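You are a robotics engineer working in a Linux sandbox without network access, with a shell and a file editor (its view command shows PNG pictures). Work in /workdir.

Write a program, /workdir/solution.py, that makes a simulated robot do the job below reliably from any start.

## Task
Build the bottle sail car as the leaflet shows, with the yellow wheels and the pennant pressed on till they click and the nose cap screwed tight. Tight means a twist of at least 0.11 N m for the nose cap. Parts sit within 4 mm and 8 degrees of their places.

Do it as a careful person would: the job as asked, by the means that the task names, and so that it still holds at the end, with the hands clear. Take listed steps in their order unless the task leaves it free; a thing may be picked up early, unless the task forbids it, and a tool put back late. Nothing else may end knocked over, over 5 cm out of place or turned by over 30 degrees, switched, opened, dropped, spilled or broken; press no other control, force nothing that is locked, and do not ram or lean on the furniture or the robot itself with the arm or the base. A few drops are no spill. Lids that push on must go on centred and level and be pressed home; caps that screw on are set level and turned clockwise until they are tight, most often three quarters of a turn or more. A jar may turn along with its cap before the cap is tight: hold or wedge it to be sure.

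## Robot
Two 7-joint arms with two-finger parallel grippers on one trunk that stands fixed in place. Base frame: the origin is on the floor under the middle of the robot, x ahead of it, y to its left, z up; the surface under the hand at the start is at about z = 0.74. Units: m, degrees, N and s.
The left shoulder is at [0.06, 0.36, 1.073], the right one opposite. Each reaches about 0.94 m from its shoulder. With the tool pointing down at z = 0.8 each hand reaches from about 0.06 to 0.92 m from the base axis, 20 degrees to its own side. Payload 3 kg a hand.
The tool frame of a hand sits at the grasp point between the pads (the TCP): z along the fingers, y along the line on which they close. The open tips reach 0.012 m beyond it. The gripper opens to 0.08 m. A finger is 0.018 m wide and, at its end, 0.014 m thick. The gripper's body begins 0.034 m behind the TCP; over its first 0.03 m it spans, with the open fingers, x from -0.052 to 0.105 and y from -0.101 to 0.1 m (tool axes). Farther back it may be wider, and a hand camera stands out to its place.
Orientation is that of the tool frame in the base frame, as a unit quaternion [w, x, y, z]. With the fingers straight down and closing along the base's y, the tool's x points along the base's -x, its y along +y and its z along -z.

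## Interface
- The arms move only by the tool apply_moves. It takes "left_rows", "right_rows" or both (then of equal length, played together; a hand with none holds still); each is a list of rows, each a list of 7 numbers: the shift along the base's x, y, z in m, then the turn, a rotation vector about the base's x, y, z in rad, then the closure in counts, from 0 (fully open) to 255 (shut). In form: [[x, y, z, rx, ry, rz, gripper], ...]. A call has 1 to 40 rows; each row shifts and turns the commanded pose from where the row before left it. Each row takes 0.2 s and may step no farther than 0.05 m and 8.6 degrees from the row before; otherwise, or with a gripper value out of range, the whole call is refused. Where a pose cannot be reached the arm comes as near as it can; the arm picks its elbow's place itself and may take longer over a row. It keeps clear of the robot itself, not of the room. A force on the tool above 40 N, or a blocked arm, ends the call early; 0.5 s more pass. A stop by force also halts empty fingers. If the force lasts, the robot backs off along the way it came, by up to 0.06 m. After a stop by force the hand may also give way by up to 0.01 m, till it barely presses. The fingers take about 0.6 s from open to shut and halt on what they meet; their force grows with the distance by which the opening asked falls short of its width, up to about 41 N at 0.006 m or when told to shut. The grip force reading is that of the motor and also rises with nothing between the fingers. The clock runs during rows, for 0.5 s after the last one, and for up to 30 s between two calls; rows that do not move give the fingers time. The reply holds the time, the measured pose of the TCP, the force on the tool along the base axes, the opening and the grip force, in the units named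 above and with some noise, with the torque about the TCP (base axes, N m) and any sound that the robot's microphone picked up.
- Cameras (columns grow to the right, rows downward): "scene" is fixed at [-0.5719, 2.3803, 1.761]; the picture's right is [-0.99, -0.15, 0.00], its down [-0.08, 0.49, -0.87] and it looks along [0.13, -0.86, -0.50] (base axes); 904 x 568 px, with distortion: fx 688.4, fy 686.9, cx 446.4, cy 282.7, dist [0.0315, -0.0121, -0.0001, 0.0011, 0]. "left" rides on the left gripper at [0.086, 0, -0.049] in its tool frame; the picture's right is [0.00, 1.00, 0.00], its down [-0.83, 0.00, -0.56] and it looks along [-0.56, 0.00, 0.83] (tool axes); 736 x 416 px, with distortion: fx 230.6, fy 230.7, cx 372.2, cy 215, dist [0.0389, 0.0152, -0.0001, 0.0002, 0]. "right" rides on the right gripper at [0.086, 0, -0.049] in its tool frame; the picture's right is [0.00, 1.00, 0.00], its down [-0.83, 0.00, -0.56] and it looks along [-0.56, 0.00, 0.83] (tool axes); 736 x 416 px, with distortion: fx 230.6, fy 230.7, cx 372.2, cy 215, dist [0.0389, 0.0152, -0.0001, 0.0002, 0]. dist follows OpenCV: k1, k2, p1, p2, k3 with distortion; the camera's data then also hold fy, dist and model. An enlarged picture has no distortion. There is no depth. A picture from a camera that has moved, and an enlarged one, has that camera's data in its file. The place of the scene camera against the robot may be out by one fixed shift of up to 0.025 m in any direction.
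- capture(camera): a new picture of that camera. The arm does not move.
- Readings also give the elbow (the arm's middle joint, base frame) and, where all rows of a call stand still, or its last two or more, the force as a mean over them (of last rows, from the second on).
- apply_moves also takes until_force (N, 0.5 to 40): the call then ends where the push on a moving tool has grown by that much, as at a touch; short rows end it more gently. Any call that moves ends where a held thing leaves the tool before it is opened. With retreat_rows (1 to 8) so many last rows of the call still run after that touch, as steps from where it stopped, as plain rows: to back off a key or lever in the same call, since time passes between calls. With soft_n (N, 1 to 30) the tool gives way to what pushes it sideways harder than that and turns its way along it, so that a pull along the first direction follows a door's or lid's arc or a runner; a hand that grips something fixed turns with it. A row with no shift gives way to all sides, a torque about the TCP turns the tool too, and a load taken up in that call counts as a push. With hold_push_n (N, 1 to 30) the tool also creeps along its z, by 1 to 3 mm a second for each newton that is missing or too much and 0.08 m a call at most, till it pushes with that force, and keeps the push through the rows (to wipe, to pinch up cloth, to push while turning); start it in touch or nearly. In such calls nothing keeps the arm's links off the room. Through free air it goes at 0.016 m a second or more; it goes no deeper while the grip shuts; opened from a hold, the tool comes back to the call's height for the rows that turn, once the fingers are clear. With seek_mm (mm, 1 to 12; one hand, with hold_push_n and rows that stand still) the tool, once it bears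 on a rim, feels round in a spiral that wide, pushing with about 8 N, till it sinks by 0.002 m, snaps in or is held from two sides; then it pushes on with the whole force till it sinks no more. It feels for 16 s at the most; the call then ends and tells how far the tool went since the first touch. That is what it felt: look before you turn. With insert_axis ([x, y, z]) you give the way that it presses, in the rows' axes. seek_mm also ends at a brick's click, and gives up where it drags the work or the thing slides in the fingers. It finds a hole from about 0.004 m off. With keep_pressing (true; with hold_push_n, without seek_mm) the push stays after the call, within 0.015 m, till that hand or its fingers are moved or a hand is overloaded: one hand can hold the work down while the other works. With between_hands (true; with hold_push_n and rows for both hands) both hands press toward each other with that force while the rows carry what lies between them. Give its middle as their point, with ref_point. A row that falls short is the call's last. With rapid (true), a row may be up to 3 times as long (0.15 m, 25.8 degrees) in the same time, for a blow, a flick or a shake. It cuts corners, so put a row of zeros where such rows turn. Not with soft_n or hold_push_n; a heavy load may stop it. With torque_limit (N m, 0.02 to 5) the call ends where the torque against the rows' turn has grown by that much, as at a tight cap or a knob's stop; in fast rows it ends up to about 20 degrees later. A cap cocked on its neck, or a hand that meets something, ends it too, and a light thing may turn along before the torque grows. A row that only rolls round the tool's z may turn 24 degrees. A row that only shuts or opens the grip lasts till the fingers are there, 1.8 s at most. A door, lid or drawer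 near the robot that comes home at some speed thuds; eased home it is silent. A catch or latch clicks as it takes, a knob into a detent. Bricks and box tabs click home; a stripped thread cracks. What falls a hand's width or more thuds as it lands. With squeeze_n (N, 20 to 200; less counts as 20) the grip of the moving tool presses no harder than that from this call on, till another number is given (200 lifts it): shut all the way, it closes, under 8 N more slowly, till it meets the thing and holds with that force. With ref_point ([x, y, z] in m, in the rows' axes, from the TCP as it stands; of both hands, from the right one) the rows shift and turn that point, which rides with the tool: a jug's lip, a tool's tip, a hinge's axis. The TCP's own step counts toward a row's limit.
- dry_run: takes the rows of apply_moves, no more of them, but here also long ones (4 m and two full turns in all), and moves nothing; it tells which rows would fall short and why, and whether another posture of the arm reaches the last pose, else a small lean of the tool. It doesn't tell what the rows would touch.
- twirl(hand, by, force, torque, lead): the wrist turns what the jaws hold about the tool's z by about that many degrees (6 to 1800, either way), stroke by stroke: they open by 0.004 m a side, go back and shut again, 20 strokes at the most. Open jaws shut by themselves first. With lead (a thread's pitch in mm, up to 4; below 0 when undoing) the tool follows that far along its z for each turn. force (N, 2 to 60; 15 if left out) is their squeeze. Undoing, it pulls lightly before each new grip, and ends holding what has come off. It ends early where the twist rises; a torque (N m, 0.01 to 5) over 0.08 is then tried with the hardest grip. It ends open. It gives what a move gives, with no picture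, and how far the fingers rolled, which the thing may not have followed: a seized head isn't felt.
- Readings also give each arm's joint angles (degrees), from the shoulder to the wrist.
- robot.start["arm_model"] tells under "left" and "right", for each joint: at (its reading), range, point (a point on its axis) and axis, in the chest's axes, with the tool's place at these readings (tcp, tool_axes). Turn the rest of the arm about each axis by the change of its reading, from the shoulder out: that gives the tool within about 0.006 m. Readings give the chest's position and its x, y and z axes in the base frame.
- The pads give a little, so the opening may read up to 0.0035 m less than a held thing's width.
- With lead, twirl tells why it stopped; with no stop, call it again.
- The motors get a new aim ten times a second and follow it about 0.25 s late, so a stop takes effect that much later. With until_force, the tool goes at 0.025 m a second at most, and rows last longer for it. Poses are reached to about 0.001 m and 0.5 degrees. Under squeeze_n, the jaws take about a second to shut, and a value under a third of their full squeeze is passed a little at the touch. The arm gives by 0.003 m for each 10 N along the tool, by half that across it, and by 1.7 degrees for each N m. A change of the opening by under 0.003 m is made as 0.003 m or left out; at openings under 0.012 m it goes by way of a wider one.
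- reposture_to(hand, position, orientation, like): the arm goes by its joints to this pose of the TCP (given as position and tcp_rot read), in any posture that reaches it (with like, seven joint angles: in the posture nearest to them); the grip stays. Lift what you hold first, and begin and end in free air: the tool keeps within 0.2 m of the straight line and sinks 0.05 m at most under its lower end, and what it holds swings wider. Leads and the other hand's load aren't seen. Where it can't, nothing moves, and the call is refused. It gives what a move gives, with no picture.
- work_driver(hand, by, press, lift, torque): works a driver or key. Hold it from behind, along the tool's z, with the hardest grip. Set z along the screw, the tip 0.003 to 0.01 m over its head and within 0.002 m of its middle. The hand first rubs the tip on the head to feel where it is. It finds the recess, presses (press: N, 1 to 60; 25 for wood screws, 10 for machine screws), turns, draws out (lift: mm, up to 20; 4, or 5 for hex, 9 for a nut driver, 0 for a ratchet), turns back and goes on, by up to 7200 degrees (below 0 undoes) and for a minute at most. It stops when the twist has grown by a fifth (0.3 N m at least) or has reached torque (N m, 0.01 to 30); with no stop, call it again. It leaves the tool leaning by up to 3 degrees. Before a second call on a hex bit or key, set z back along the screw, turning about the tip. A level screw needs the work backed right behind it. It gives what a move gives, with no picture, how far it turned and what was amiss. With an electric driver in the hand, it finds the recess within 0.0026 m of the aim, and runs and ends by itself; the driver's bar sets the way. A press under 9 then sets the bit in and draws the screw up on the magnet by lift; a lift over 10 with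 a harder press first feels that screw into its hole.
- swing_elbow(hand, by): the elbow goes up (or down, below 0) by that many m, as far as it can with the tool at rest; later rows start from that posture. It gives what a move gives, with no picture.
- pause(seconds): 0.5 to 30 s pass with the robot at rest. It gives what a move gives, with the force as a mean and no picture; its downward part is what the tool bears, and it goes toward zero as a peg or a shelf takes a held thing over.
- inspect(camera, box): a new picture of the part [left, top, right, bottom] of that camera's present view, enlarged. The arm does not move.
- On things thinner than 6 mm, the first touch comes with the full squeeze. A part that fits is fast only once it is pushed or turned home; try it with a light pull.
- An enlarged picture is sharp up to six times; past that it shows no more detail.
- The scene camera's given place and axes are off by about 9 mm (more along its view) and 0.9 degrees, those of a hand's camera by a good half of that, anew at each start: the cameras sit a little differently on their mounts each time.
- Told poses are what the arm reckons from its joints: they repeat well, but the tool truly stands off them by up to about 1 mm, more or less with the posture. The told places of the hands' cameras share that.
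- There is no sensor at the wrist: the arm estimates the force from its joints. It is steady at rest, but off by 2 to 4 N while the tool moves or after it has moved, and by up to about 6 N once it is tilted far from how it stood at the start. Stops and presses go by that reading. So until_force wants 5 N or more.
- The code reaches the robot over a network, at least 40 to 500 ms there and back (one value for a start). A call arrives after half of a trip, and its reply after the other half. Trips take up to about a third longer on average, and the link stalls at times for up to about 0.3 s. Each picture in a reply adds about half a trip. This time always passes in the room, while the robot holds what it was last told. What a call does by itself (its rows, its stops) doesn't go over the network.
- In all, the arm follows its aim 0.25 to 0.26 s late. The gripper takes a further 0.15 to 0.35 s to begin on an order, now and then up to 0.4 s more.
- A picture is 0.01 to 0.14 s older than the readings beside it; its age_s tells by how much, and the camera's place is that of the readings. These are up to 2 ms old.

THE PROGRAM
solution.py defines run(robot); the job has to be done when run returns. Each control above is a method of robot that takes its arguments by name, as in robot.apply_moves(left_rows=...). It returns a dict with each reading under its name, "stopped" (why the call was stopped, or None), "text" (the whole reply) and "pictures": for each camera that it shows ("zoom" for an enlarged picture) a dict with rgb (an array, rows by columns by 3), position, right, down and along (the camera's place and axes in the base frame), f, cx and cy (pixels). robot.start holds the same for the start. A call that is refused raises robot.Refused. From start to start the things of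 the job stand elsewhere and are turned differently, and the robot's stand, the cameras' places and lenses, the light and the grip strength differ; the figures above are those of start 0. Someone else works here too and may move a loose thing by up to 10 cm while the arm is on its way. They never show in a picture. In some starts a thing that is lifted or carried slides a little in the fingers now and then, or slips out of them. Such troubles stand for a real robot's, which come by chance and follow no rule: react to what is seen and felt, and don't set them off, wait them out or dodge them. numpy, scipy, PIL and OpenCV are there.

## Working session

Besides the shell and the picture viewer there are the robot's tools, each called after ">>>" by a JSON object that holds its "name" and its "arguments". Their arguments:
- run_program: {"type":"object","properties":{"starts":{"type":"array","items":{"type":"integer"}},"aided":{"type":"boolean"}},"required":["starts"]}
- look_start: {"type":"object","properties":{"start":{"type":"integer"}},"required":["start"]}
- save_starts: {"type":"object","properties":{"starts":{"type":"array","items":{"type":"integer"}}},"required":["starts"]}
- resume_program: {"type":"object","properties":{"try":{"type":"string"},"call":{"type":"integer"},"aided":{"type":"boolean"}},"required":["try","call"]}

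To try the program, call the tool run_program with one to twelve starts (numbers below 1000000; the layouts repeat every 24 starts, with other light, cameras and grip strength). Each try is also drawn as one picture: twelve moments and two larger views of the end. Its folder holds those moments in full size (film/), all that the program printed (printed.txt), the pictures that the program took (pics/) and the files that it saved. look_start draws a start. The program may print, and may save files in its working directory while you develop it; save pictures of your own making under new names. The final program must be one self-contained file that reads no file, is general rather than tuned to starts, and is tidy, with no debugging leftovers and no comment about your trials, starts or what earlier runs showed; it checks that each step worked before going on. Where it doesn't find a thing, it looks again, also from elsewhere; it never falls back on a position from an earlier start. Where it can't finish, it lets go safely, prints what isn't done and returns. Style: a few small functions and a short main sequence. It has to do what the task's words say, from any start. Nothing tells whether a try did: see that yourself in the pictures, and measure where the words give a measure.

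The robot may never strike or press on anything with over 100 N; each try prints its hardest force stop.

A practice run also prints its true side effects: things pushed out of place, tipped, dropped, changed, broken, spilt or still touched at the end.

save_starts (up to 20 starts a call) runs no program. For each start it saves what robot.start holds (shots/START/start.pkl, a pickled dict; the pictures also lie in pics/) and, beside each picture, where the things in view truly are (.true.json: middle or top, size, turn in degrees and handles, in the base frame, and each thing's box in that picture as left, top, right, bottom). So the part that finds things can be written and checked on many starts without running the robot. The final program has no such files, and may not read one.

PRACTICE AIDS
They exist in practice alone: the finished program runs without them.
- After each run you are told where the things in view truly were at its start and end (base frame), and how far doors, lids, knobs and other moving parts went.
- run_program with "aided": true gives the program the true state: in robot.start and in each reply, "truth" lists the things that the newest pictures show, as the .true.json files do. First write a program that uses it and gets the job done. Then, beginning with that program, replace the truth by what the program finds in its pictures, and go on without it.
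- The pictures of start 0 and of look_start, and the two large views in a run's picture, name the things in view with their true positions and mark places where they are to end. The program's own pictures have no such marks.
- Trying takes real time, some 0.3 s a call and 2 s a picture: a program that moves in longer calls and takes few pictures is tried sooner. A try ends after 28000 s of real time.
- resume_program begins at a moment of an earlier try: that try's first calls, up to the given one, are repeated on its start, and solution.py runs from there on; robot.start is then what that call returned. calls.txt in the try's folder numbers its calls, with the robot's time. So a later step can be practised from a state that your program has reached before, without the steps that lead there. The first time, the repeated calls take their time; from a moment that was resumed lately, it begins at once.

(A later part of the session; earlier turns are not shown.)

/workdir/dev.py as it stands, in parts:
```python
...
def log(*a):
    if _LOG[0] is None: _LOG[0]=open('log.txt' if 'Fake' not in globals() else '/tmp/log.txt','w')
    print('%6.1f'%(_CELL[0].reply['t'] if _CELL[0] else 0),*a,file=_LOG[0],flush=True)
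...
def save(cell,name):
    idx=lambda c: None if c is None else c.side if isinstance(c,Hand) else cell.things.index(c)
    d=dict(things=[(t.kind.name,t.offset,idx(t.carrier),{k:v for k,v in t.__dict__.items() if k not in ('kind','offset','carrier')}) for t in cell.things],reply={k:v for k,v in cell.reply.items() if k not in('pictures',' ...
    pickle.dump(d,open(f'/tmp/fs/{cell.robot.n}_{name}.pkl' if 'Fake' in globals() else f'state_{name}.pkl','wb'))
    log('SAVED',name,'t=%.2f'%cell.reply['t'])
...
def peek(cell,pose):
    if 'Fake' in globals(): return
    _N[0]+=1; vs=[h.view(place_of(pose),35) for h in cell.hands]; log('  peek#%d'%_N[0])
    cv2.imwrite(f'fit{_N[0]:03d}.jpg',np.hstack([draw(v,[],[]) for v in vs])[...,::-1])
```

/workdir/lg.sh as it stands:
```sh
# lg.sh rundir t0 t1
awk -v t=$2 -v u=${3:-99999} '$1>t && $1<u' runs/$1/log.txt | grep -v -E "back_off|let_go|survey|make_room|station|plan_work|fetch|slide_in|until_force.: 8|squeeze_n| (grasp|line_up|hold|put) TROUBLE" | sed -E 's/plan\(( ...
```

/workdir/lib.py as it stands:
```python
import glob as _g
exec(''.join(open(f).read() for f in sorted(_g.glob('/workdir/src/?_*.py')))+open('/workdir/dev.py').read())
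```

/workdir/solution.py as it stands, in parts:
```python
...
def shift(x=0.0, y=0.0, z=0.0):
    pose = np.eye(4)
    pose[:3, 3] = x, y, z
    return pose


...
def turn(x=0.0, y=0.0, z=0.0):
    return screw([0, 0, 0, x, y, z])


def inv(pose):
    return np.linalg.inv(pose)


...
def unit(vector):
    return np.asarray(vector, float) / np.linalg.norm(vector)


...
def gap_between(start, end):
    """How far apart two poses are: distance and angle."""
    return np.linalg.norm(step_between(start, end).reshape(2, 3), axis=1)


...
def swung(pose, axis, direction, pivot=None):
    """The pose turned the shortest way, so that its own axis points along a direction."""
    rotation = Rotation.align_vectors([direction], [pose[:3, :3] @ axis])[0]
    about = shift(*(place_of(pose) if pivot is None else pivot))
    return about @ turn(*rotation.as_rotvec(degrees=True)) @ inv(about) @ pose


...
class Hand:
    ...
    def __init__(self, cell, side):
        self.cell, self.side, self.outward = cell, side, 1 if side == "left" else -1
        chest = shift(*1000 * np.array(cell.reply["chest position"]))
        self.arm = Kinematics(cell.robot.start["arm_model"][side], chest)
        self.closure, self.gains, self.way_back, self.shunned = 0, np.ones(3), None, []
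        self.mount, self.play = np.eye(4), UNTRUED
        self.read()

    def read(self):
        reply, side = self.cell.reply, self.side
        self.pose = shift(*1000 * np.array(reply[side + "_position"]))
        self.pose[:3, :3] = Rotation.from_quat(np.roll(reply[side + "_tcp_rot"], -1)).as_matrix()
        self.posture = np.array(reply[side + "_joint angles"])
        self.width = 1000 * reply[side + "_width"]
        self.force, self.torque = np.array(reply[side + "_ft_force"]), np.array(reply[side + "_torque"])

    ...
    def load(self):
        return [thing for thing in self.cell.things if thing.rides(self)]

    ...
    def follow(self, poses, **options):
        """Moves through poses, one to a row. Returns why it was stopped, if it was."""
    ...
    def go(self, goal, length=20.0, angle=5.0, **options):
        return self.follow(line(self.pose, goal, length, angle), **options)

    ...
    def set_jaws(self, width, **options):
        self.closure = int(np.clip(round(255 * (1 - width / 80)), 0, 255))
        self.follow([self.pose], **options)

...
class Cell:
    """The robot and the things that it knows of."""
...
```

```bash
cd /workdir; cat > e19.py <<'E'

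def run(robot):
    cell=Cell(robot); hand,holder=cell.left,cell.right; hand.closure=holder.closure=255
    n=unit((-0.243,0.970,-0.003)); axis=swung(shift(702.3,135.4,793.3),Z,n); start=hand.pose; total=619; high=0
    spin=lambda a,T: axis@turn(z=-a)@inv(axis)@T
    for stroke in range(14):
        p0=hand.pose; r=[]; done=False
        for k in range(8):
            stop=hand.follow([spin(2.5,hand.pose),spin(5,hand.pose),spin(5,hand.pose)])
            r.append((gap_between(p0,hand.pose)[1],hand.torque@n,holder.torque@n,hand.force@n))
            if stop or cell.reply.get('heard'): log('STOP',stop,cell.reply.get('heard')); done=True
            if done or r[-1][1]>1.5: done=True; break
        r=np.array(r); log('from %.0f'%total,'turn',r[:,0].round(1).tolist(),'\n        own',r[:,1].round(2).tolist(),'\n        holder',r[:,2].round(2).tolist(),'F',r[:,3].round().tolist()); total+=r[-1,0]
        high+=r[:,1].max()>0.65
        hand.set_jaws(40); log('   open %.2f %.2f'%(hand.torque@n,holder.torque@n)); hand.go(shift(*-0.25*min(stroke,6)*n)@start,20,7)
        if high or done or stroke%2: peek(cell,shift(*-20*n)@axis)
        if done or high>=3: break
        hand.set_jaws(0); hand.follow([shift(*-0.6*n)@hand.pose]*2)
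E
python - <<'E'
import glob
src=''.join(open(f).read() for f in sorted(glob.glob('/workdir/src/?_*.py')))+open('/workdir/dev.py').read()+open('/workdir/e19.py').read()
src=src.replace('cell.robot.start["arm_model"][side]','ARM[side]')
import pickle
d=pickle.load(open('/workdir/shots/0/start.pkl','rb'))
open('/workdir/solution.py','w').write(src+'\nARM=%r\n'%d['arm_model'])
E
```

```text
(no output)
```

>>> {"name": "resume_program", "arguments": {"try": "028_start125", "call": 194}}

```text
start 125: the program ran to its end; ended at 330 s after 40 calls; force stops 0; side effects: car bottle is still touched; picture: runs/029_start125/film.png
truly, at the start (base frame, m): car chassis middle [0.724, 0.041, 0.762], turned -76.0 degrees; wheel axle middle [0.706, 0.389, 0.77], turned -91.0 degrees; wheel axle middle [0.705, 0.314, 0.77], turned -91.0 degrees; body bottle middle [0.593, 0.221, 0.802], turned -72.0 degrees; sail mast middle [0.81, -0.3, 0.837], turned -92.0 degrees; striped sail middle [0.8, -0.182, 0.794], turned -92.0 degrees; tail fin middle [0.682, -0.276, 0.774], turned -92.0 degrees; cap wheel middle [0.829, 0.389, 0.77], turned -91.0 degrees; cap wheel middle [0.828, 0.314, 0.77], turned -91.0 degrees; nose cap middle [0.901, 0.514, 0.746], turned -29.0 degrees; mast pennant middle [0.637, -0.123, 0.754], turned -23.0 degrees; sail car first parts board middle [0.758, 0.313, 0.756], turned -91.0 degrees; sail car second parts board middle [0.739, -0.219, 0.757], turned -92.0 degrees
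truly, at the end (base frame, m): car chassis middle [0.724, 0.04, 0.762], turned -76.0 degrees; wheel axle middle [0.706, 0.389, 0.77], turned -91.0 degrees; wheel axle middle [0.705, 0.314, 0.77], turned -91.0 degrees; body bottle middle [0.719, 0.067, 0.792], turned 26.0 degrees; sail mast middle [0.81, -0.3, 0.837], turned -92.0 degrees; striped sail middle [0.8, -0.182, 0.794], turned -92.0 degrees; tail fin middle [0.682, -0.276, 0.774], turned -92.0 degrees; cap wheel middle [0.829, 0.389, 0.77], turned -91.0 degrees; cap wheel middle [0.828, 0.314, 0.77], turned -91.0 degrees; nose cap middle [0.705, 0.124, 0.789], turned -164.0 degrees; mast pennant middle [0.637, -0.123, 0.754], turned -23.0 degrees; sail car first parts board middle [0.758, 0.313, 0.756], turned -91.0 degrees; sail car second parts board middle [0.739, -0.219, 0.757], turned -92.0 degrees; leaflet middle [1.023, 0.087, 0.873], turned -87.0 degrees; pink kit box right side middle [0.931, 0.032, 0.561], turned to 0.0 degrees (shut 90.0, open 0.0)
truly, parts that move: pink kit box right side turns from 90 (shut) to 0 (open) degrees: 0 at the start, 0 to 0 on the way, 0 at the end
```

```bash
cd /workdir; cat runs/029_start125/log.txt | cut -c1-220;  python - <<'E'
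import cv2,numpy as np,re
ns=[int(x) for x in re.findall(r'peek#(\d+)',open('runs/029_start125/log.txt').read())]
ims=[cv2.resize(cv2.imread(f'runs/029_start125/fit{n:03d}.jpg'),None,fx=.62,fy=.62,interpolation=cv2.INTER_AREA) for n in ns][-6:]
ims+=[0*ims[0]]*(6-len(ims))
cv2.imwrite('/tmp/v.jpg',np.vstack([np.hstack(ims[i:i+2]) for i in (0,2,4)]))
E
```

```text
 295.9 from 619 turn [4.8, 9.8, 14.7, 19.1, 24.2, 29.6, 34.6, 39.9] 
        own [0.44, 0.42, 0.53, 0.86, 0.74, 0.76, 0.63, 0.37] 
        holder [-0.45, -0.49, -0.5, -0.75, -0.79, -0.79, -0.63, -0.45] F [1.0, 2.0, -1.0, -0.0, 0.0, -2.0, -0.0, -1.0]
 297.1    open 0.33 -0.10
 298.9   peek#1
 311.4 from 659 turn [4.3, 9.1, 14.4, 19.5, 24.1, 29.2, 34.6, 39.6] 
        own [0.96, 0.59, 0.57, 0.63, 0.52, 0.77, 0.71, 0.55] 
        holder [-0.47, -0.42, -0.43, -0.46, -0.61, -0.62, -0.41, -0.35] F [1.0, 1.0, 1.0, 0.0, -1.0, 0.0, -0.0, -1.0]
 312.6    open 0.43 -0.08
 314.4   peek#2
 326.5 from 699 turn [4.2, 9.3, 14.3, 19.5, 24.2, 29.2, 34.5, 39.3] 
        own [0.68, 0.79, 0.55, 0.6, 0.62, 0.65, 0.5, 0.91] 
        holder [-0.46, -0.32, -0.26, -0.2, -0.3, -0.24, -0.17, -0.15] F [-1.0, 0.0, -0.0, -0.0, 0.0, 2.0, 0.0, 2.0]
 327.7    open 0.54 0.03
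 329.5   peek#3
```

View /tmp/v.jpg

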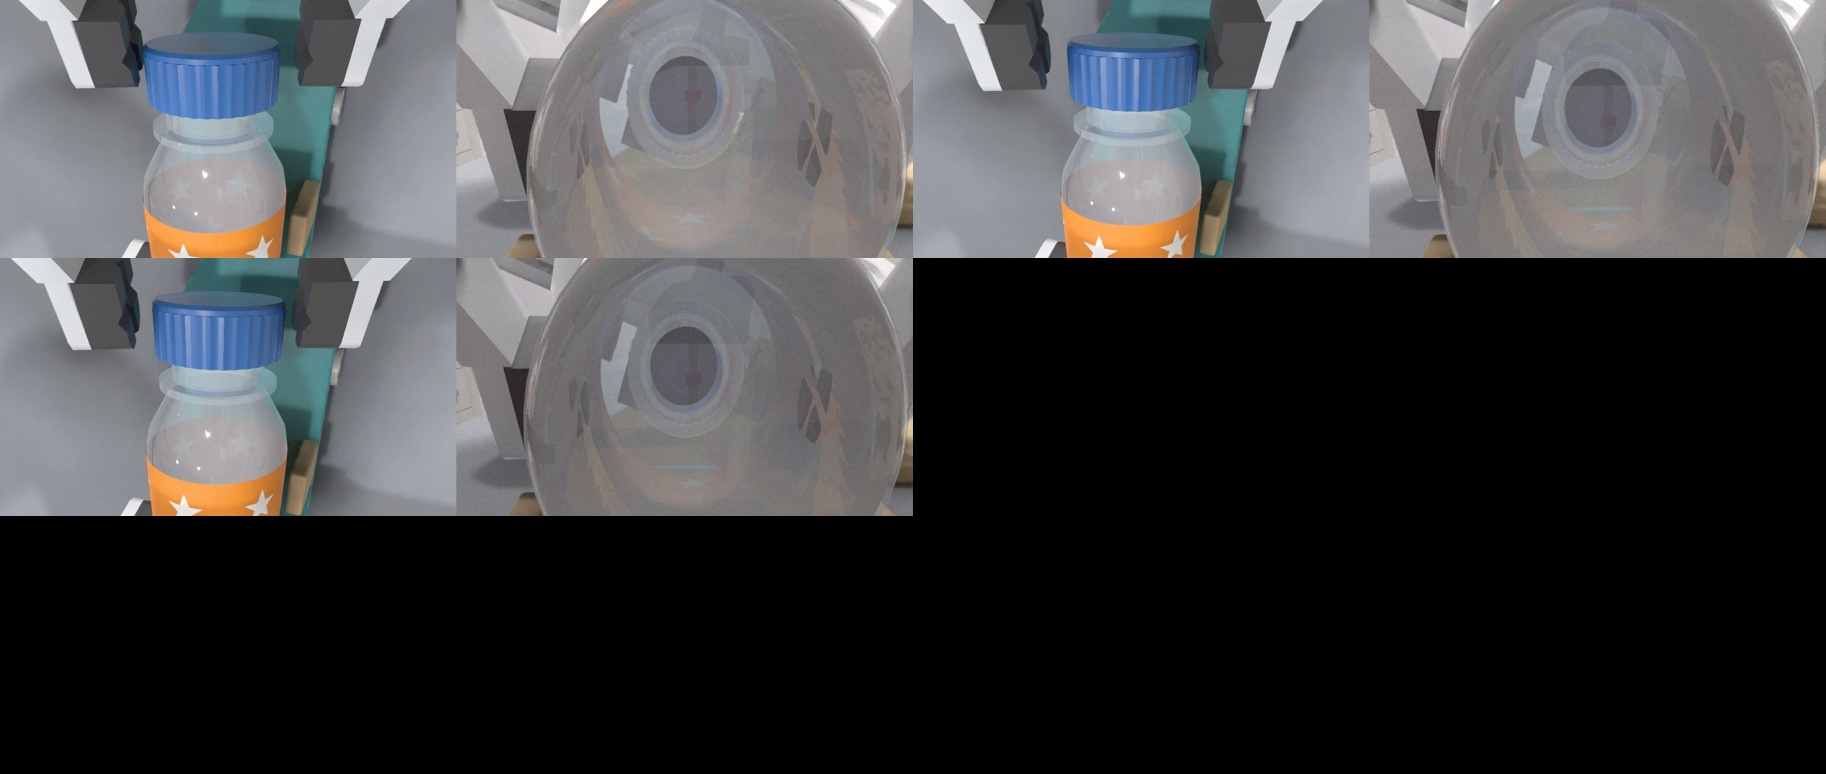

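```bash
cd /workdir; ./lg.sh 028_start126 215 | grep -v "^ *[0-9.]* SWING\|swing from" | head -70; grep -E "until_force.: 8|squeeze" runs/028_start126/log.txt | tail -6 | sed -E 's/ +/ /g' | cut -c1-200
```

```text
 221.0 grasp plan(right w3 [ 662. -335. 787.] z[-0. 0. -1.]) fin
 230.5 fit#16 fin 0.97/77 d=[-0.1 -1. -0.2 -0.4 -0.2 0.8]
 236.3 fit#17 fin 0.90/72 d=[-0.6 -0.1 0.2 0.8 -0.1 -0.2]
 243.6 DROP fin
 243.6 TROUBLE slipped on purpose
 243.6 recover 
 251.4 SAVED fin t=251.40
 259.6 recognise#18 yellow [ 671. -276. 780.] -> ('fin', [703.0, -262.0, 750.0], [-0.0, -1.0, -0.0], -46, '') 2.8s
 259.6 plan_regrip fin [ ] [ ]
 259.6 -> plan(inf)
 259.6 plan_meeting fin [ ] [ ]
 259.6 -> plan(right w20 [ 680. -272. 762.] z[-0. -0. -1.])
 259.6 grasp plan(right w20 [ 680. -272. 762.] z[-0. -0. -1.]) fin
 277.6 fit#19 fin 0.84/204 d=[-0.1 0.2 0.3 0.2 0.5 0.3]
 282.3 TROUBLE the jaws did not get round the fin
 282.3 recover 
 287.6 SAVED fin t=287.60
 292.4 study fin
 307.2 recognise#20 yellow [ 697. -264. 751.] -> ('fin', [702.0, -262.0, 750.0], [-0.0, -1.0, -0.0], -45, '') 2.3s
 307.2 nudge fin
 307.2 plan_nudge fin
 307.2 -> plan(inf)
 307.2 nudge TROUBLE the fin can't be reached
 307.2 TROUBLE the fin can't be reached
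 307.2 recover 
 312.6 SAVED fin t=312.60
 319.4 -> [pose[720. 20. 761.] h-90 []]
 319.4 grasp plan(right w22 [657. -8. 777.] z[ 0. -0. -1.]) chassis
 332.6 fit#21 chassis 0.98/98 d=[ 0.1 1.5 -0.6 0.6 0.3 -0.8]
 338.4 fit#22 chassis 0.98/88 d=[ 0.3 0.6 0.5 0.2 -0.1 0.2]
 338.4 put plan(right w22 [657. -8. 777.] z[ 0. -0. -1.]) chassis
 341.8 fit#23 chassis 0.98/88 d=[ 0.1 -0. -0.4 -0. 0. -0.1]
 344.5 r 8 {'until_force': 7} [720.1 -32.6 775. ] w21.8 F [ 0.4 0.5 -0.4] 
 347.0 fit#24 chassis 0.99/99 d=[ 0.1 -0.4 0. 0. 0. -0. ]
 347.0 study fin
 358.9 recognise#25 yellow [ 695. -265. 750.] -> ('fin', [702.0, -262.0, 751.0], [0.01, -1.0, -0.01], -45, '') 2.0s
 358.9 plan_regrip fin [ ] [ ]
 358.9 -> plan(inf)
 358.9 plan_meeting fin [ ] [ ]
 358.9 -> plan(right w20 [ 679. -273. 762.] z[ 0. -0. -1.])
 358.9 grasp plan(right w20 [ 679. -273. 762.] z[ 0. -0. -1.]) fin
 372.2 fit#26 fin 0.84/206 d=[-0.7 -0.3 0.3 0.3 0.7 0.5]
 377.1 TROUBLE the jaws did not get round the fin
 377.1 recover 
 281.2 r 6 {'until_force': 8} [ 679.9 -271.7 761.5] w38.0 F [ 0.4 1.6 -0.4] M [-0.25, -0.03, 0.09] stopped in row 6 (right hand): the force on the tool changed by as much as was asked; the commanded p
 282.3 r 1 {'squeeze_n': 200} [ 679.9 -271.7 761.7] w13.4 F [ 0.4 1.3 -0.4] M [-0.21, 0.06, 0.07] 
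 335.6 r 5 {'until_force': 8} [656.5 -6.2 775.3] w39.9 F [-0.6 1.1 1. ] M [-0.09, -0.08, 0.31] 
 336.8 r 1 {'squeeze_n': 200} [656.8 -7. 775. ] w21.8 F [0.3 0.8 1. ] M [-0.13, -0.03, 0.17] 
 375.9 r 6 {'until_force': 8} [ 678.7 -273.5 761.2] w37.8 F [1.6 0.9 1.4] M [-0.14, 0.06, 0.26] stopped in row 6 (right hand): the force on the tool changed by as much as was asked; the commanded pose
 377.1 r 1 {'squeeze_n': 200} [ 678.8 -273.6 761.3] w13.2 F [1.9 0.8 1. ] M [-0.01, 0.05, 0.2] 
```

```bash
cd /workdir; ./lg.sh 028_start125 300 | grep -v "SWING\|swing from" | cut -c1-200 | tail -42;  grep -E "squeeze" runs/028_start125/log.txt | tail -5 | sed -E 's/ +/ /g' | cut -c1-120
```

```text
 410.8 recognise#31 pink [ 756. -155. 780.] -> ('sail', [781.0, -140.0, 794.0], [-0.06, 0.02, 1.0], -91, '') 3.0s
 410.8 grasp plan(right w13 [ 780. -112. 829.] z[ 0. 0.1 -1. ]) sail
 426.0 fit#32 sail 0.76/82 d=[ 2.7 1.4 -1.4 -0. -0.1 0.2]
 433.4 fit#33 sail 0.65/85 d=[ 1.5 0.7 0.2 0.7 -0.5 -1. ]
 433.4 line_up plan(right w13 [ 780. -112. 829.] z[ 0. 0.1 -1. ]) sail 
 443.4 fit#34 sail 0.72/125 d=[ 0.2 1.5 -0.4 -0.6 -0.2 -0.5] mast 0.83/72 d=[ 0.3 -0.4 0.6 -0.9 -0. 0.1] chassis 0.81/162 d=[ 0.1 -0.6 0.1 -0.4 -0.1 0.1]
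 448.3 fit#35 sail 0.72/127 d=[-0. 0.2 -0.1 -0.3 0.1 -0.1] mast 0.81/72 d=[ 0.1 0.4 -1.4 -0.1 -0.1 0. ] chassis 0.83/164 d=[-0. 0.3 -1. 0.2 0.1 0. ]
 453.4 r 9 {'until_force': 6} [ 736.9 -7.8 1010.7] w7.9 F [-0.7 -0.7 1.2] stopped in row 8 (right hand): the force on the tool changed by as much as was asked; the comman
 453.4 fit#36 sail 0.74/129 d=[-0.4 0.6 -0.4 0.1 -0.2 0. ] mast 0.89/65 d=[-0. 0.1 0.3 0.5 -0.1 -0. ] chassis 0.82/165 d=[ 0. 0.1 0.2 -0.1 -0.1 -0. ]
 453.4 stands 108.29094141611097 1.7367104437517655
 457.4 fit#37 sail 0.73/128 d=[0.2 0. 0.1 0.1 0.1 0.2] mast 0.77/79 d=[ 0. 0.2 -0.7 0.1 0. 0. ] chassis 0.79/165 d=[-0. 0.1 -0.4 0.2 0. 0. ]
 462.4 r 9 {'until_force': 6} [ 736.6 -10.2 1011.3] w7.9 F [ 0. -1.5 2.7] stopped in row 7 (right hand): the force on the tool changed by as much as was asked; the comman
 462.4 fit#38 sail 0.72/129 d=[-0.2 -0.2 0. 0.1 0.3 -0.1] mast 0.86/74 d=[-0.1 0.1 0.7 0.1 -0.2 0. ] chassis 0.84/161 d=[-0.2 0.1 0.6 -0.2 0.1 0. ]
 462.4 stands 109.06270177195756 0.47352218471711327
 466.5 fit#39 sail 0.71/127 d=[-0.1 0.3 0.3 -0.2 -0.4 0.1] mast 0.80/80 d=[ 0.1 -0.3 0.2 -0.1 0.2 -0. ] chassis 0.81/165 d=[ 0.2 -0.3 0.2 -0. -0. -0. ]
 473.7 r 9 {'until_force': 6} [ 738.5 -10. 1009.1] w12.6 F [-0.4 -2.2 1.7] stopped in row 9 (right hand): the force on the tool changed by as much as was asked; the comma
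 473.7 fit#40 sail 0.73/125 d=[-1.6 -1.7 0.1 0.1 1. 1. ] mast 0.93/67 d=[-0.7 -0.2 0.2 0.3 0.7 -0. ] chassis 0.81/162 d=[-0.7 -0.3 0.2 0.1 -0.1 -0. ]
 473.7 stands 106.79625747173104 0.3977431884281673
 478.8 fit#41 sail 0.77/126 d=[ 1.1 -0.7 0.2 0.2 -0.2 0.1] mast 0.96/68 d=[ 0.8 0.4 0.5 -0.1 -0.7 -0.1] chassis 0.82/164 d=[ 0.8 0.3 0.2 -0.1 -0.1 -0.1]
 486.6 r 9 {'until_force': 6} [ 734.8 -8.9 1004.3] w13.0 F [-0.5 -1.4 1.7] 
 486.6 fit#42 sail 0.76/128 d=[-0.1 -0.2 0.2 -0.1 0.1 -0. ] mast 0.90/62 d=[ 0.1 -0.4 0.7 0.1 -0.2 0. ] chassis 0.77/166 d=[ 0.1 -0.4 0.4 -0.1 -0.1 0. ]
 486.6 stands 101.12489346531625 0.4988940413707785
 496.2 r 26 {'until_force': 7.0} [735.1 -9.1 904.2] w13.0 F [0.5 0.1 2.3] 
 496.2 fit#43 sail 0.78/118 d=[ 0.4 -0.2 -0.2 -0.2 -0.3 -0.2] mast 0.78/60 d=[-0.2 -0.1 0.6 0. -0. 0.2] chassis 0.87/228 d=[-0.3 0.2 0.2 0.3 0.5 0.2]
 496.2 stands 0.23619640440802475 0.5682363675291237
 502.4 set_right sail
 502.4 grasp plan(right w13 [736. -9. 904.] z[ 0. -0. -1.]) sail
 510.7 fit#44 sail 0.68/93 d=[ 0.1 -1.1 0.4 0.5 0.1 -0.1] mast 0.62/13 d=[-0. -0.3 0.4 0.6 0.1 -0.1] chassis 0.86/260 d=[ 0. -0.3 0.1 -0.3 -0.2 -0.1]
 522.3 check_over 
 539.8 fit#45 chassis 0.91/149 d=[ 0.6 -0.4 -0.1 0.2 0.2 0.3] bottle 0.78/89 d=[-0.6 1.3 -1.3 -0.6 -0. -0.9] cap 0.96/50 d=[ 1.2 1.4 -2.3 -0.7 -0.1 -0.9] mast 0.70/71 d=[
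 539.8 FINAL bottle [2.1 1.9]
 539.8 FINAL cap [1.1 0.4]
 539.8 FINAL mast [1.1 1.1]
 539.8 FINAL sail [ 1.1 19.1]
 539.8 set_right sail
 539.8 grasp plan(right w13 [739. -12. 905.] z[-0. 0. -1.]) sail
 552.3 fit#46 sail 0.66/95 d=[-0.6 0.7 -0.3 -0.1 -0.2 -0.2] mast 0.61/28 d=[-0.5 0.5 0.4 -0.2 -0.1 -0.2] chassis 0.79/265 d=[-0.2 0.4 0.2 -0.2 -0.5 -0.2]
 583.3 fit#47 chassis 0.92/148 d=[ 0.5 -0.2 -0.1 0.2 0.5 0.5] bottle 0.84/89 d=[ 0.9 -0.4 -0.4 0.2 0.5 0.3] cap 0.96/50 d=[ 0.2 -0.7 0.2 0.1 0.4 0.4] mast 0.69/70 d=[ 1.1
 583.3 FINAL bottle [2.1 2.2]
 583.3 FINAL cap [1.1 0.4]
 583.3 FINAL mast [1.1 1.3]
 583.3 FINAL sail [1.2 0.5]
 335.9 r 1 {'squeeze_n': 200} [ 809.1 -301. 908.1] w7.2 F [ 1.1 -1.5 1.3] M [0.41, 0.18, 0.39] 
 388.6 r 1 {'squeeze_n': 20} [ 800.7 -153.3 827.8] w13.0 F [ 0.4 -0.4 0.5] M [0.06, -0.04, 0.19] 
 431.8 r 1 {'squeeze_n': 20} [ 783. -110.6 828.4] w7.9 F [-0.9 -1.9 2.1] M [0.32, 0.01, 0.25] 
 516.5 r 1 {'squeeze_n': 20} [736. -10.2 903.9] w13.0 F [-0.3 -2.6 0.4] M [0.36, 0.11, 0.2] 
 559.4 r 1 {'squeeze_n': 20} [737.7 -11. 904.2] w13.0 F [-0.3 -0.2 2.9] M [0.27, 0.03, 0.36] 
```

```bash
cd /workdir; python - <<'E'
import cv2,numpy as np
r=lambda s,n: cv2.imread(f'runs/028_start{s}/fit{n:03d}.jpg')
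a=np.hstack([r(125,33),r(126,19)]); b=r(125,38); c=r(125,42)
cv2.imwrite('/tmp/v.jpg',np.vstack([a,b,c]))
E
```

```text
(no output)
```

View /tmp/v.jpg

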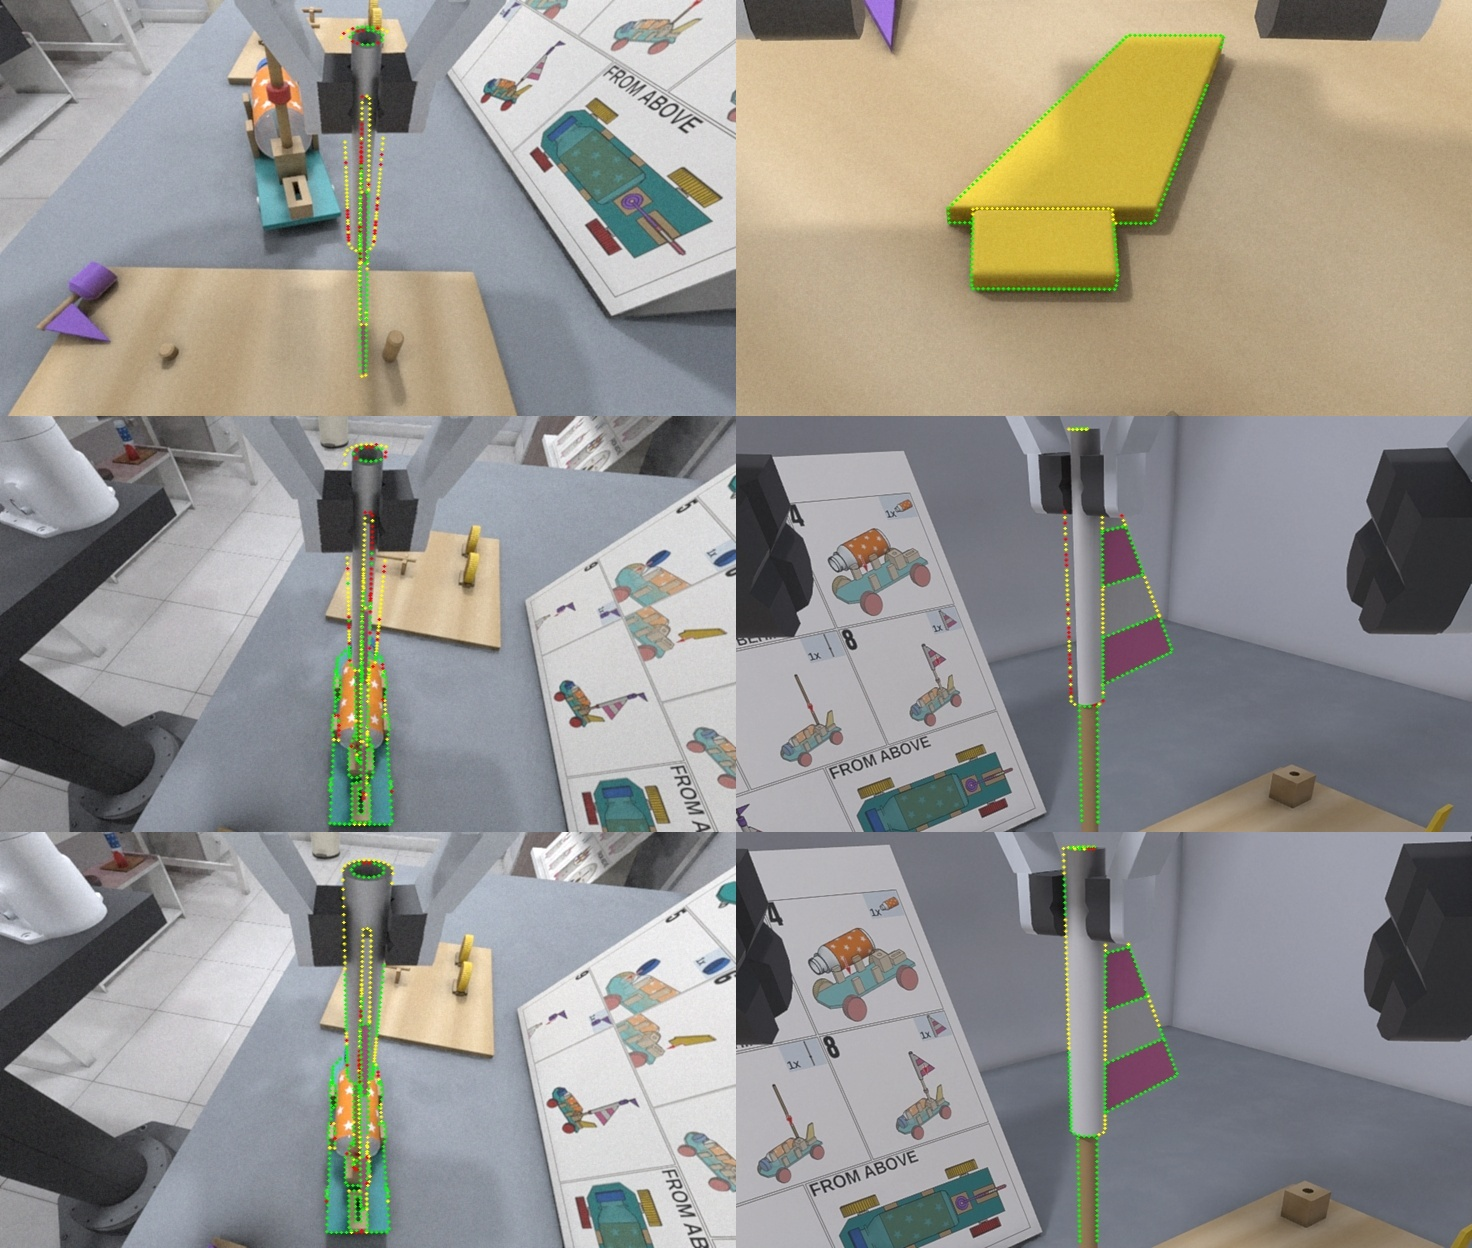

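```bash
cd /workdir; ./lg.sh 028_start128 60 200 | grep -v "SWING\|swing from\|fit#" | cut -c1-180 | head -24; echo ...; ./lg.sh 028_start128 300 | grep -v "SWING\|swing from\|fit#\|until_force" | cut -c1-150 | head -60
```

```text
 66.6 line_up plan(left w44 [623. 688. 788.] z[-0.5 0.8 -0.3]) bottle 
 90.5 l 9 {'until_force': 6} [717.2 135.4 800.9] w40.9 F [-0.6 1. 0.4] 
 90.5 stands 18.050560753139166 1.2503539266033978
 95.0 l 5 {'until_force': 7.0} [717.8 134.6 782.4] w40.9 F [0.5 0.4 1. ] 
 95.0 stands -0.3311603190234109 2.2479380641062643
 111.8 hold right bottle pose[-9. 0. 35.] h-0
 111.8 grasp plan(right w44 [717. 134. 788.] z[-0.1 0.5 -0.9]) bottle
 133.4 grasp plan(left w32 [613. 1. 759.] z[-0. -0.3 -0.9]) cap
 135.5 TROUBLE the left hand did not arrive: there is no clear way
 135.5 recover 
 154.6 hold right bottle pose[-9. 0. 35.] h-0
 154.6 grasp plan(right w44 [720. 128. 794.] z[-0. 0.3 -0.9]) bottle
 168.9 grasp plan(right w44 [720. 132. 790.] z[-0. 0.4 -0.9]) bottle
 174.3 grasp plan(right w44 [721. 133. 787.] z[-0.1 0.5 -0.9]) bottle
 187.9 grasp plan(left w32 [614. 1. 759.] z[-0.1 -0.3 -0.9]) cap
 190.7 TROUBLE the left hand did not arrive: there is no clear way
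 190.7 recover 
...
 312.1 stands 18.714941062255868 0.260180651375142
 316.1 stands 1.0279834819284932 0.21361817457890775
 321.4 SAVED sail t=321.40
 333.3 grasp plan(right w13 [ 705. -119. 829.] z[-0.1 0.4 -0.9]) sail
 364.4 DROP sail
 364.4 TROUBLE slipped on purpose
 364.4 recover 
 369.7 SAVED sail t=369.70
 375.4 recognise#26 pink [ 717. -121. 780.] -> None 0.8s
 375.4 recognise#27 pink [858. 824. 780.] -> None 0.9s
 375.4 recognise#28 pink [716. -61. 780.] -> None 0.8s
 391.6 recognise#29 pink [ 717. -115. 780.] -> None 0.7s
 391.6 recognise#30 pink [715. -63. 780.] -> None 0.8s
 391.6 recognise#31 pink [856. 813. 780.] -> None 0.7s
 403.9 recognise#32 pink [722. -97. 780.] -> None 0.7s
 403.9 recognise#33 pink [718. -77. 780.] -> None 0.9s
 403.9 recognise#34 pink [870. 781. 780.] -> None 1.0s
 403.9 recognise#35 pink [868. 831. 780.] -> None 0.9s
 419.3 recognise#36 pink [ 736. -148. 780.] -> None 0.7s
 419.3 recognise#37 pink [733. -56. 780.] -> None 0.8s
 419.3 recognise#38 pink [ 730. -107. 780.] -> None 0.7s
 431.6 recognise#39 pink [ 754. -122. 780.] -> ('sail', [785.0, -83.0, 746.0], [-0.09, -0.99, -0.12], -86, 'vague') 3.5s
 431.6 study sail
 448.3 recognise#40 pink [772. -81. 748.] -> ('sail', [785.0, -86.0, 749.0], [-0.09, -0.99, -0.12], -86, 'vague') 2.5s
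 448.3 nudge sail
 448.3 plan_nudge sail
 448.3 -> plan(right c=2.54 w=None at [ 804. -102. 763.] z[-0. 0. -1.] x[-0.9 0.5 0. ] -> [756. -75. 763.] z[-0. 0. -1.] x[-0.9 0.5 0. ])
 479.9 recognise#41 pink [ 708. -109. 780.] -> None 0.6s
 479.9 recognise#42 pink [857. 824. 780.] -> None 0.6s
 479.9 recognise#43 pink [706. -51. 780.] -> None 0.7s
 495.0 recognise#44 pink [ 709. -106. 780.] -> None 0.9s
 495.0 recognise#45 pink [706. -56. 780.] -> None 0.7s
 495.0 recognise#46 pink [855. 813. 780.] -> None 0.6s
 507.3 recognise#47 pink [714. -90. 780.] -> None 0.7s
 507.3 recognise#48 pink [710. -70. 780.] -> None 0.7s
 507.3 recognise#49 pink [872. 781. 780.] -> None 0.8s
 507.3 recognise#50 pink [749. -70. 780.] -> None 0.9s
 507.3 recognise#51 pink [869. 833. 780.] -> None 0.8s
 523.4 recognise#52 pink [ 727. -135. 780.] -> None 0.7s
 523.4 recognise#53 pink [725. -50. 780.] -> None 0.6s
 523.4 recognise#54 pink [723. -98. 780.] -> None 0.7s
 535.5 recognise#55 pink [ 744. -114. 780.] -> ('sail', [775.0, -77.0, 746.0], [-0.1, -0.99, -0.13], -87, 'vague') 3.2s
 535.5 study sail
 553.7 recognise#56 pink [762. -74. 748.] -> ('sail', [776.0, -80.0, 749.0], [-0.1, -0.99, -0.14], -87, 'vague') 4.5s
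 553.7 nudge sail
 553.7 plan_nudge sail
 553.7 -> plan(right c=2.43 w=None at [794. -96. 763.] z[-0. -0. -1.] x[-0.5 -0.9 0. ] -> [747. -68. 763.] z[-0. -0. -1.] x[-0.5 -0.9 0. ])
 591.5 recognise#57 pink [857. 824. 780.] -> None 1.0s
 591.5 recognise#58 pink [684. -97. 780.] -> None 0.9s
 591.5 recognise#59 pink [679. -16. 780.] -> None 0.9s
 607.9 recognise#60 pink [ 685. -100. 780.] -> None 0.7s
 607.9 recognise#61 pink [682. -43. 780.] -> None 1.0s
 607.9 recognise#62 pink [678. -79. 780.] -> None 0.9s
 607.9 recognise#63 pink [857. 814. 780.] -> None 0.7s
 624.3 recognise#64 pink [686. -74. 780.] -> None 0.9s
 624.3 recognise#65 pink [685. -53. 780.] -> None 0.6s
 624.3 recognise#66 pink [727. -56. 780.] -> None 0.9s
 624.3 recognise#67 pink [872. 781. 780.] -> None 0.8s
 624.3 recognise#68 pink [868. 830. 780.] -> None 0.9s
 640.9 recognise#69 pink [ 743. -101. 780.] -> None 0.7s
```

```bash
cd /workdir; python - <<'E'
import cv2,numpy as np
r=lambda n: cv2.imread(f'runs/028_start128/fit{n:03d}.jpg')
def w(im): return np.pad(im,((0,0),(0,1472-im.shape[1]),(0,0)))
cv2.imwrite('/tmp/v.jpg',np.vstack([w(r(n)) for n in (26,28,40)]))
E
./lg.sh 028_start128 640 | grep -v "SWING\|swing from\|fit#\|until_force\|-> None" | cut -c1-150 | awk 'NR>8' | grep -E "sail|TROUBLE" | head -50
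```

```text
 784.1 recognise#86 pink [729. -35. 748.] -> ('sail', [743.0, -40.0, 748.0], [0.08, -1.0, 0.01], -98, 'vague') 3.5s
 784.1 nudge sail
 784.1 plan_nudge sail
 884.4 recognise#104 pink [754. -86. 780.] -> ('sail', [786.0, -48.0, 749.0], [0.1, -0.99, 0.0], -93, 'vague') 3.3s
 884.4 study sail
 905.2 recognise#105 pink [773. -44. 749.] -> ('sail', [786.0, -48.0, 749.0], [0.1, -0.99, -0.0], -93, 'vague') 2.6s
 905.2 nudge sail
 905.2 plan_nudge sail
 996.3 recognise#119 pink [736. -56. 780.] -> ('sail', [766.0, -10.0, 744.0], [-0.08, -1.0, 0.0], -94, '') 2.2s
 996.3 nudge sail
 996.3 plan_nudge sail
1080.4 recognise#127 pink [784. -47. 780.] -> ('sail', [816.0, 11.0, 744.0], [-0.08, -1.0, 0.0], -73, '') 3.3s
1080.4 nudge sail
1080.4 plan_nudge sail
1178.3 recognise#135 pink [785. -32. 780.] -> ('sail', [817.0, 29.0, 744.0], [-0.07, -1.0, 0.0], -71, '') 4.5s
1178.3 nudge sail
1178.3 plan_nudge sail
1270.6 recognise#141 pink [787. -12. 780.] -> ('sail', [818.0, 52.0, 744.0], [-0.08, -1.0, 0.0], -70, '') 2.4s
1270.6 nudge sail
1270.6 plan_nudge sail
1352.8 recognise#147 pink [785. 6. 780.] -> ('sail', [816.0, 71.0, 744.0], [-0.07, -1.0, 0.0], -69, '') 2.4s
1352.8 TROUBLE no grip on the sail serves
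1358.5 SAVED sail t=1358.50
1368.3 GONE sail
1415.0 recognise#154 pink [785. 5. 780.] -> ('sail', [816.0, 71.0, 744.0], [-0.07, -1.0, 0.0], -69, '') 2.3s
1415.0 nudge sail
1415.0 plan_nudge sail
1415.0 nudge TROUBLE the sail can't be reached
1415.0 TROUBLE the sail can't be reached
1423.7 SAVED sail t=1423.70
1433.5 GONE sail
1480.6 recognise#159 pink [784. 6. 780.] -> ('sail', [816.0, 71.0, 744.0], [-0.07, -1.0, 0.0], -69, '') 2.4s
1532.0 nudge sail
1532.0 plan_nudge sail
1606.8 recognise#171 pink [786. -3. 780.] -> ('sail', [817.0, 62.0, 744.0], [-0.07, -1.0, 0.0], -70, '') 2.4s
1606.8 nudge sail
1606.8 plan_nudge sail
1691.7 recognise#178 pink [753. 110. 780.] -> ('sail', [782.0, 90.0, 745.0], [-0.07, -1.0, 0.0], -63, '') 1.2s
1691.7 nudge sail
1691.7 plan_nudge sail
1773.7 recognise#187 pink [724. -14. 780.] -> ('sail', [750.0, 48.0, 744.0], [-0.08, -1.0, 0.0], -73, '') 2.8s
1773.7 nudge sail
1773.7 plan_nudge sail
1861.1 recognise#196 pink [732. 1. 780.] -> ('sail', [758.0, 65.0, 744.0], [-0.07, -1.0, 0.0], -73, '') 2.3s
1861.1 nudge sail
1861.1 plan_nudge sail
1948.1 recognise#207 pink [719. -19. 780.] -> ('sail', [746.0, 29.0, 744.0], [-0.08, -1.0, 0.0], -94, '') 2.3s
1948.1 nudge sail
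1948.1 plan_nudge sail
2038.1 recognise#223 pink [749. 3. 780.] -> ('sail', [741.0, 39.0, 744.0], [-0.08, -1.0, -0.0], -90, '') 2.6s
```

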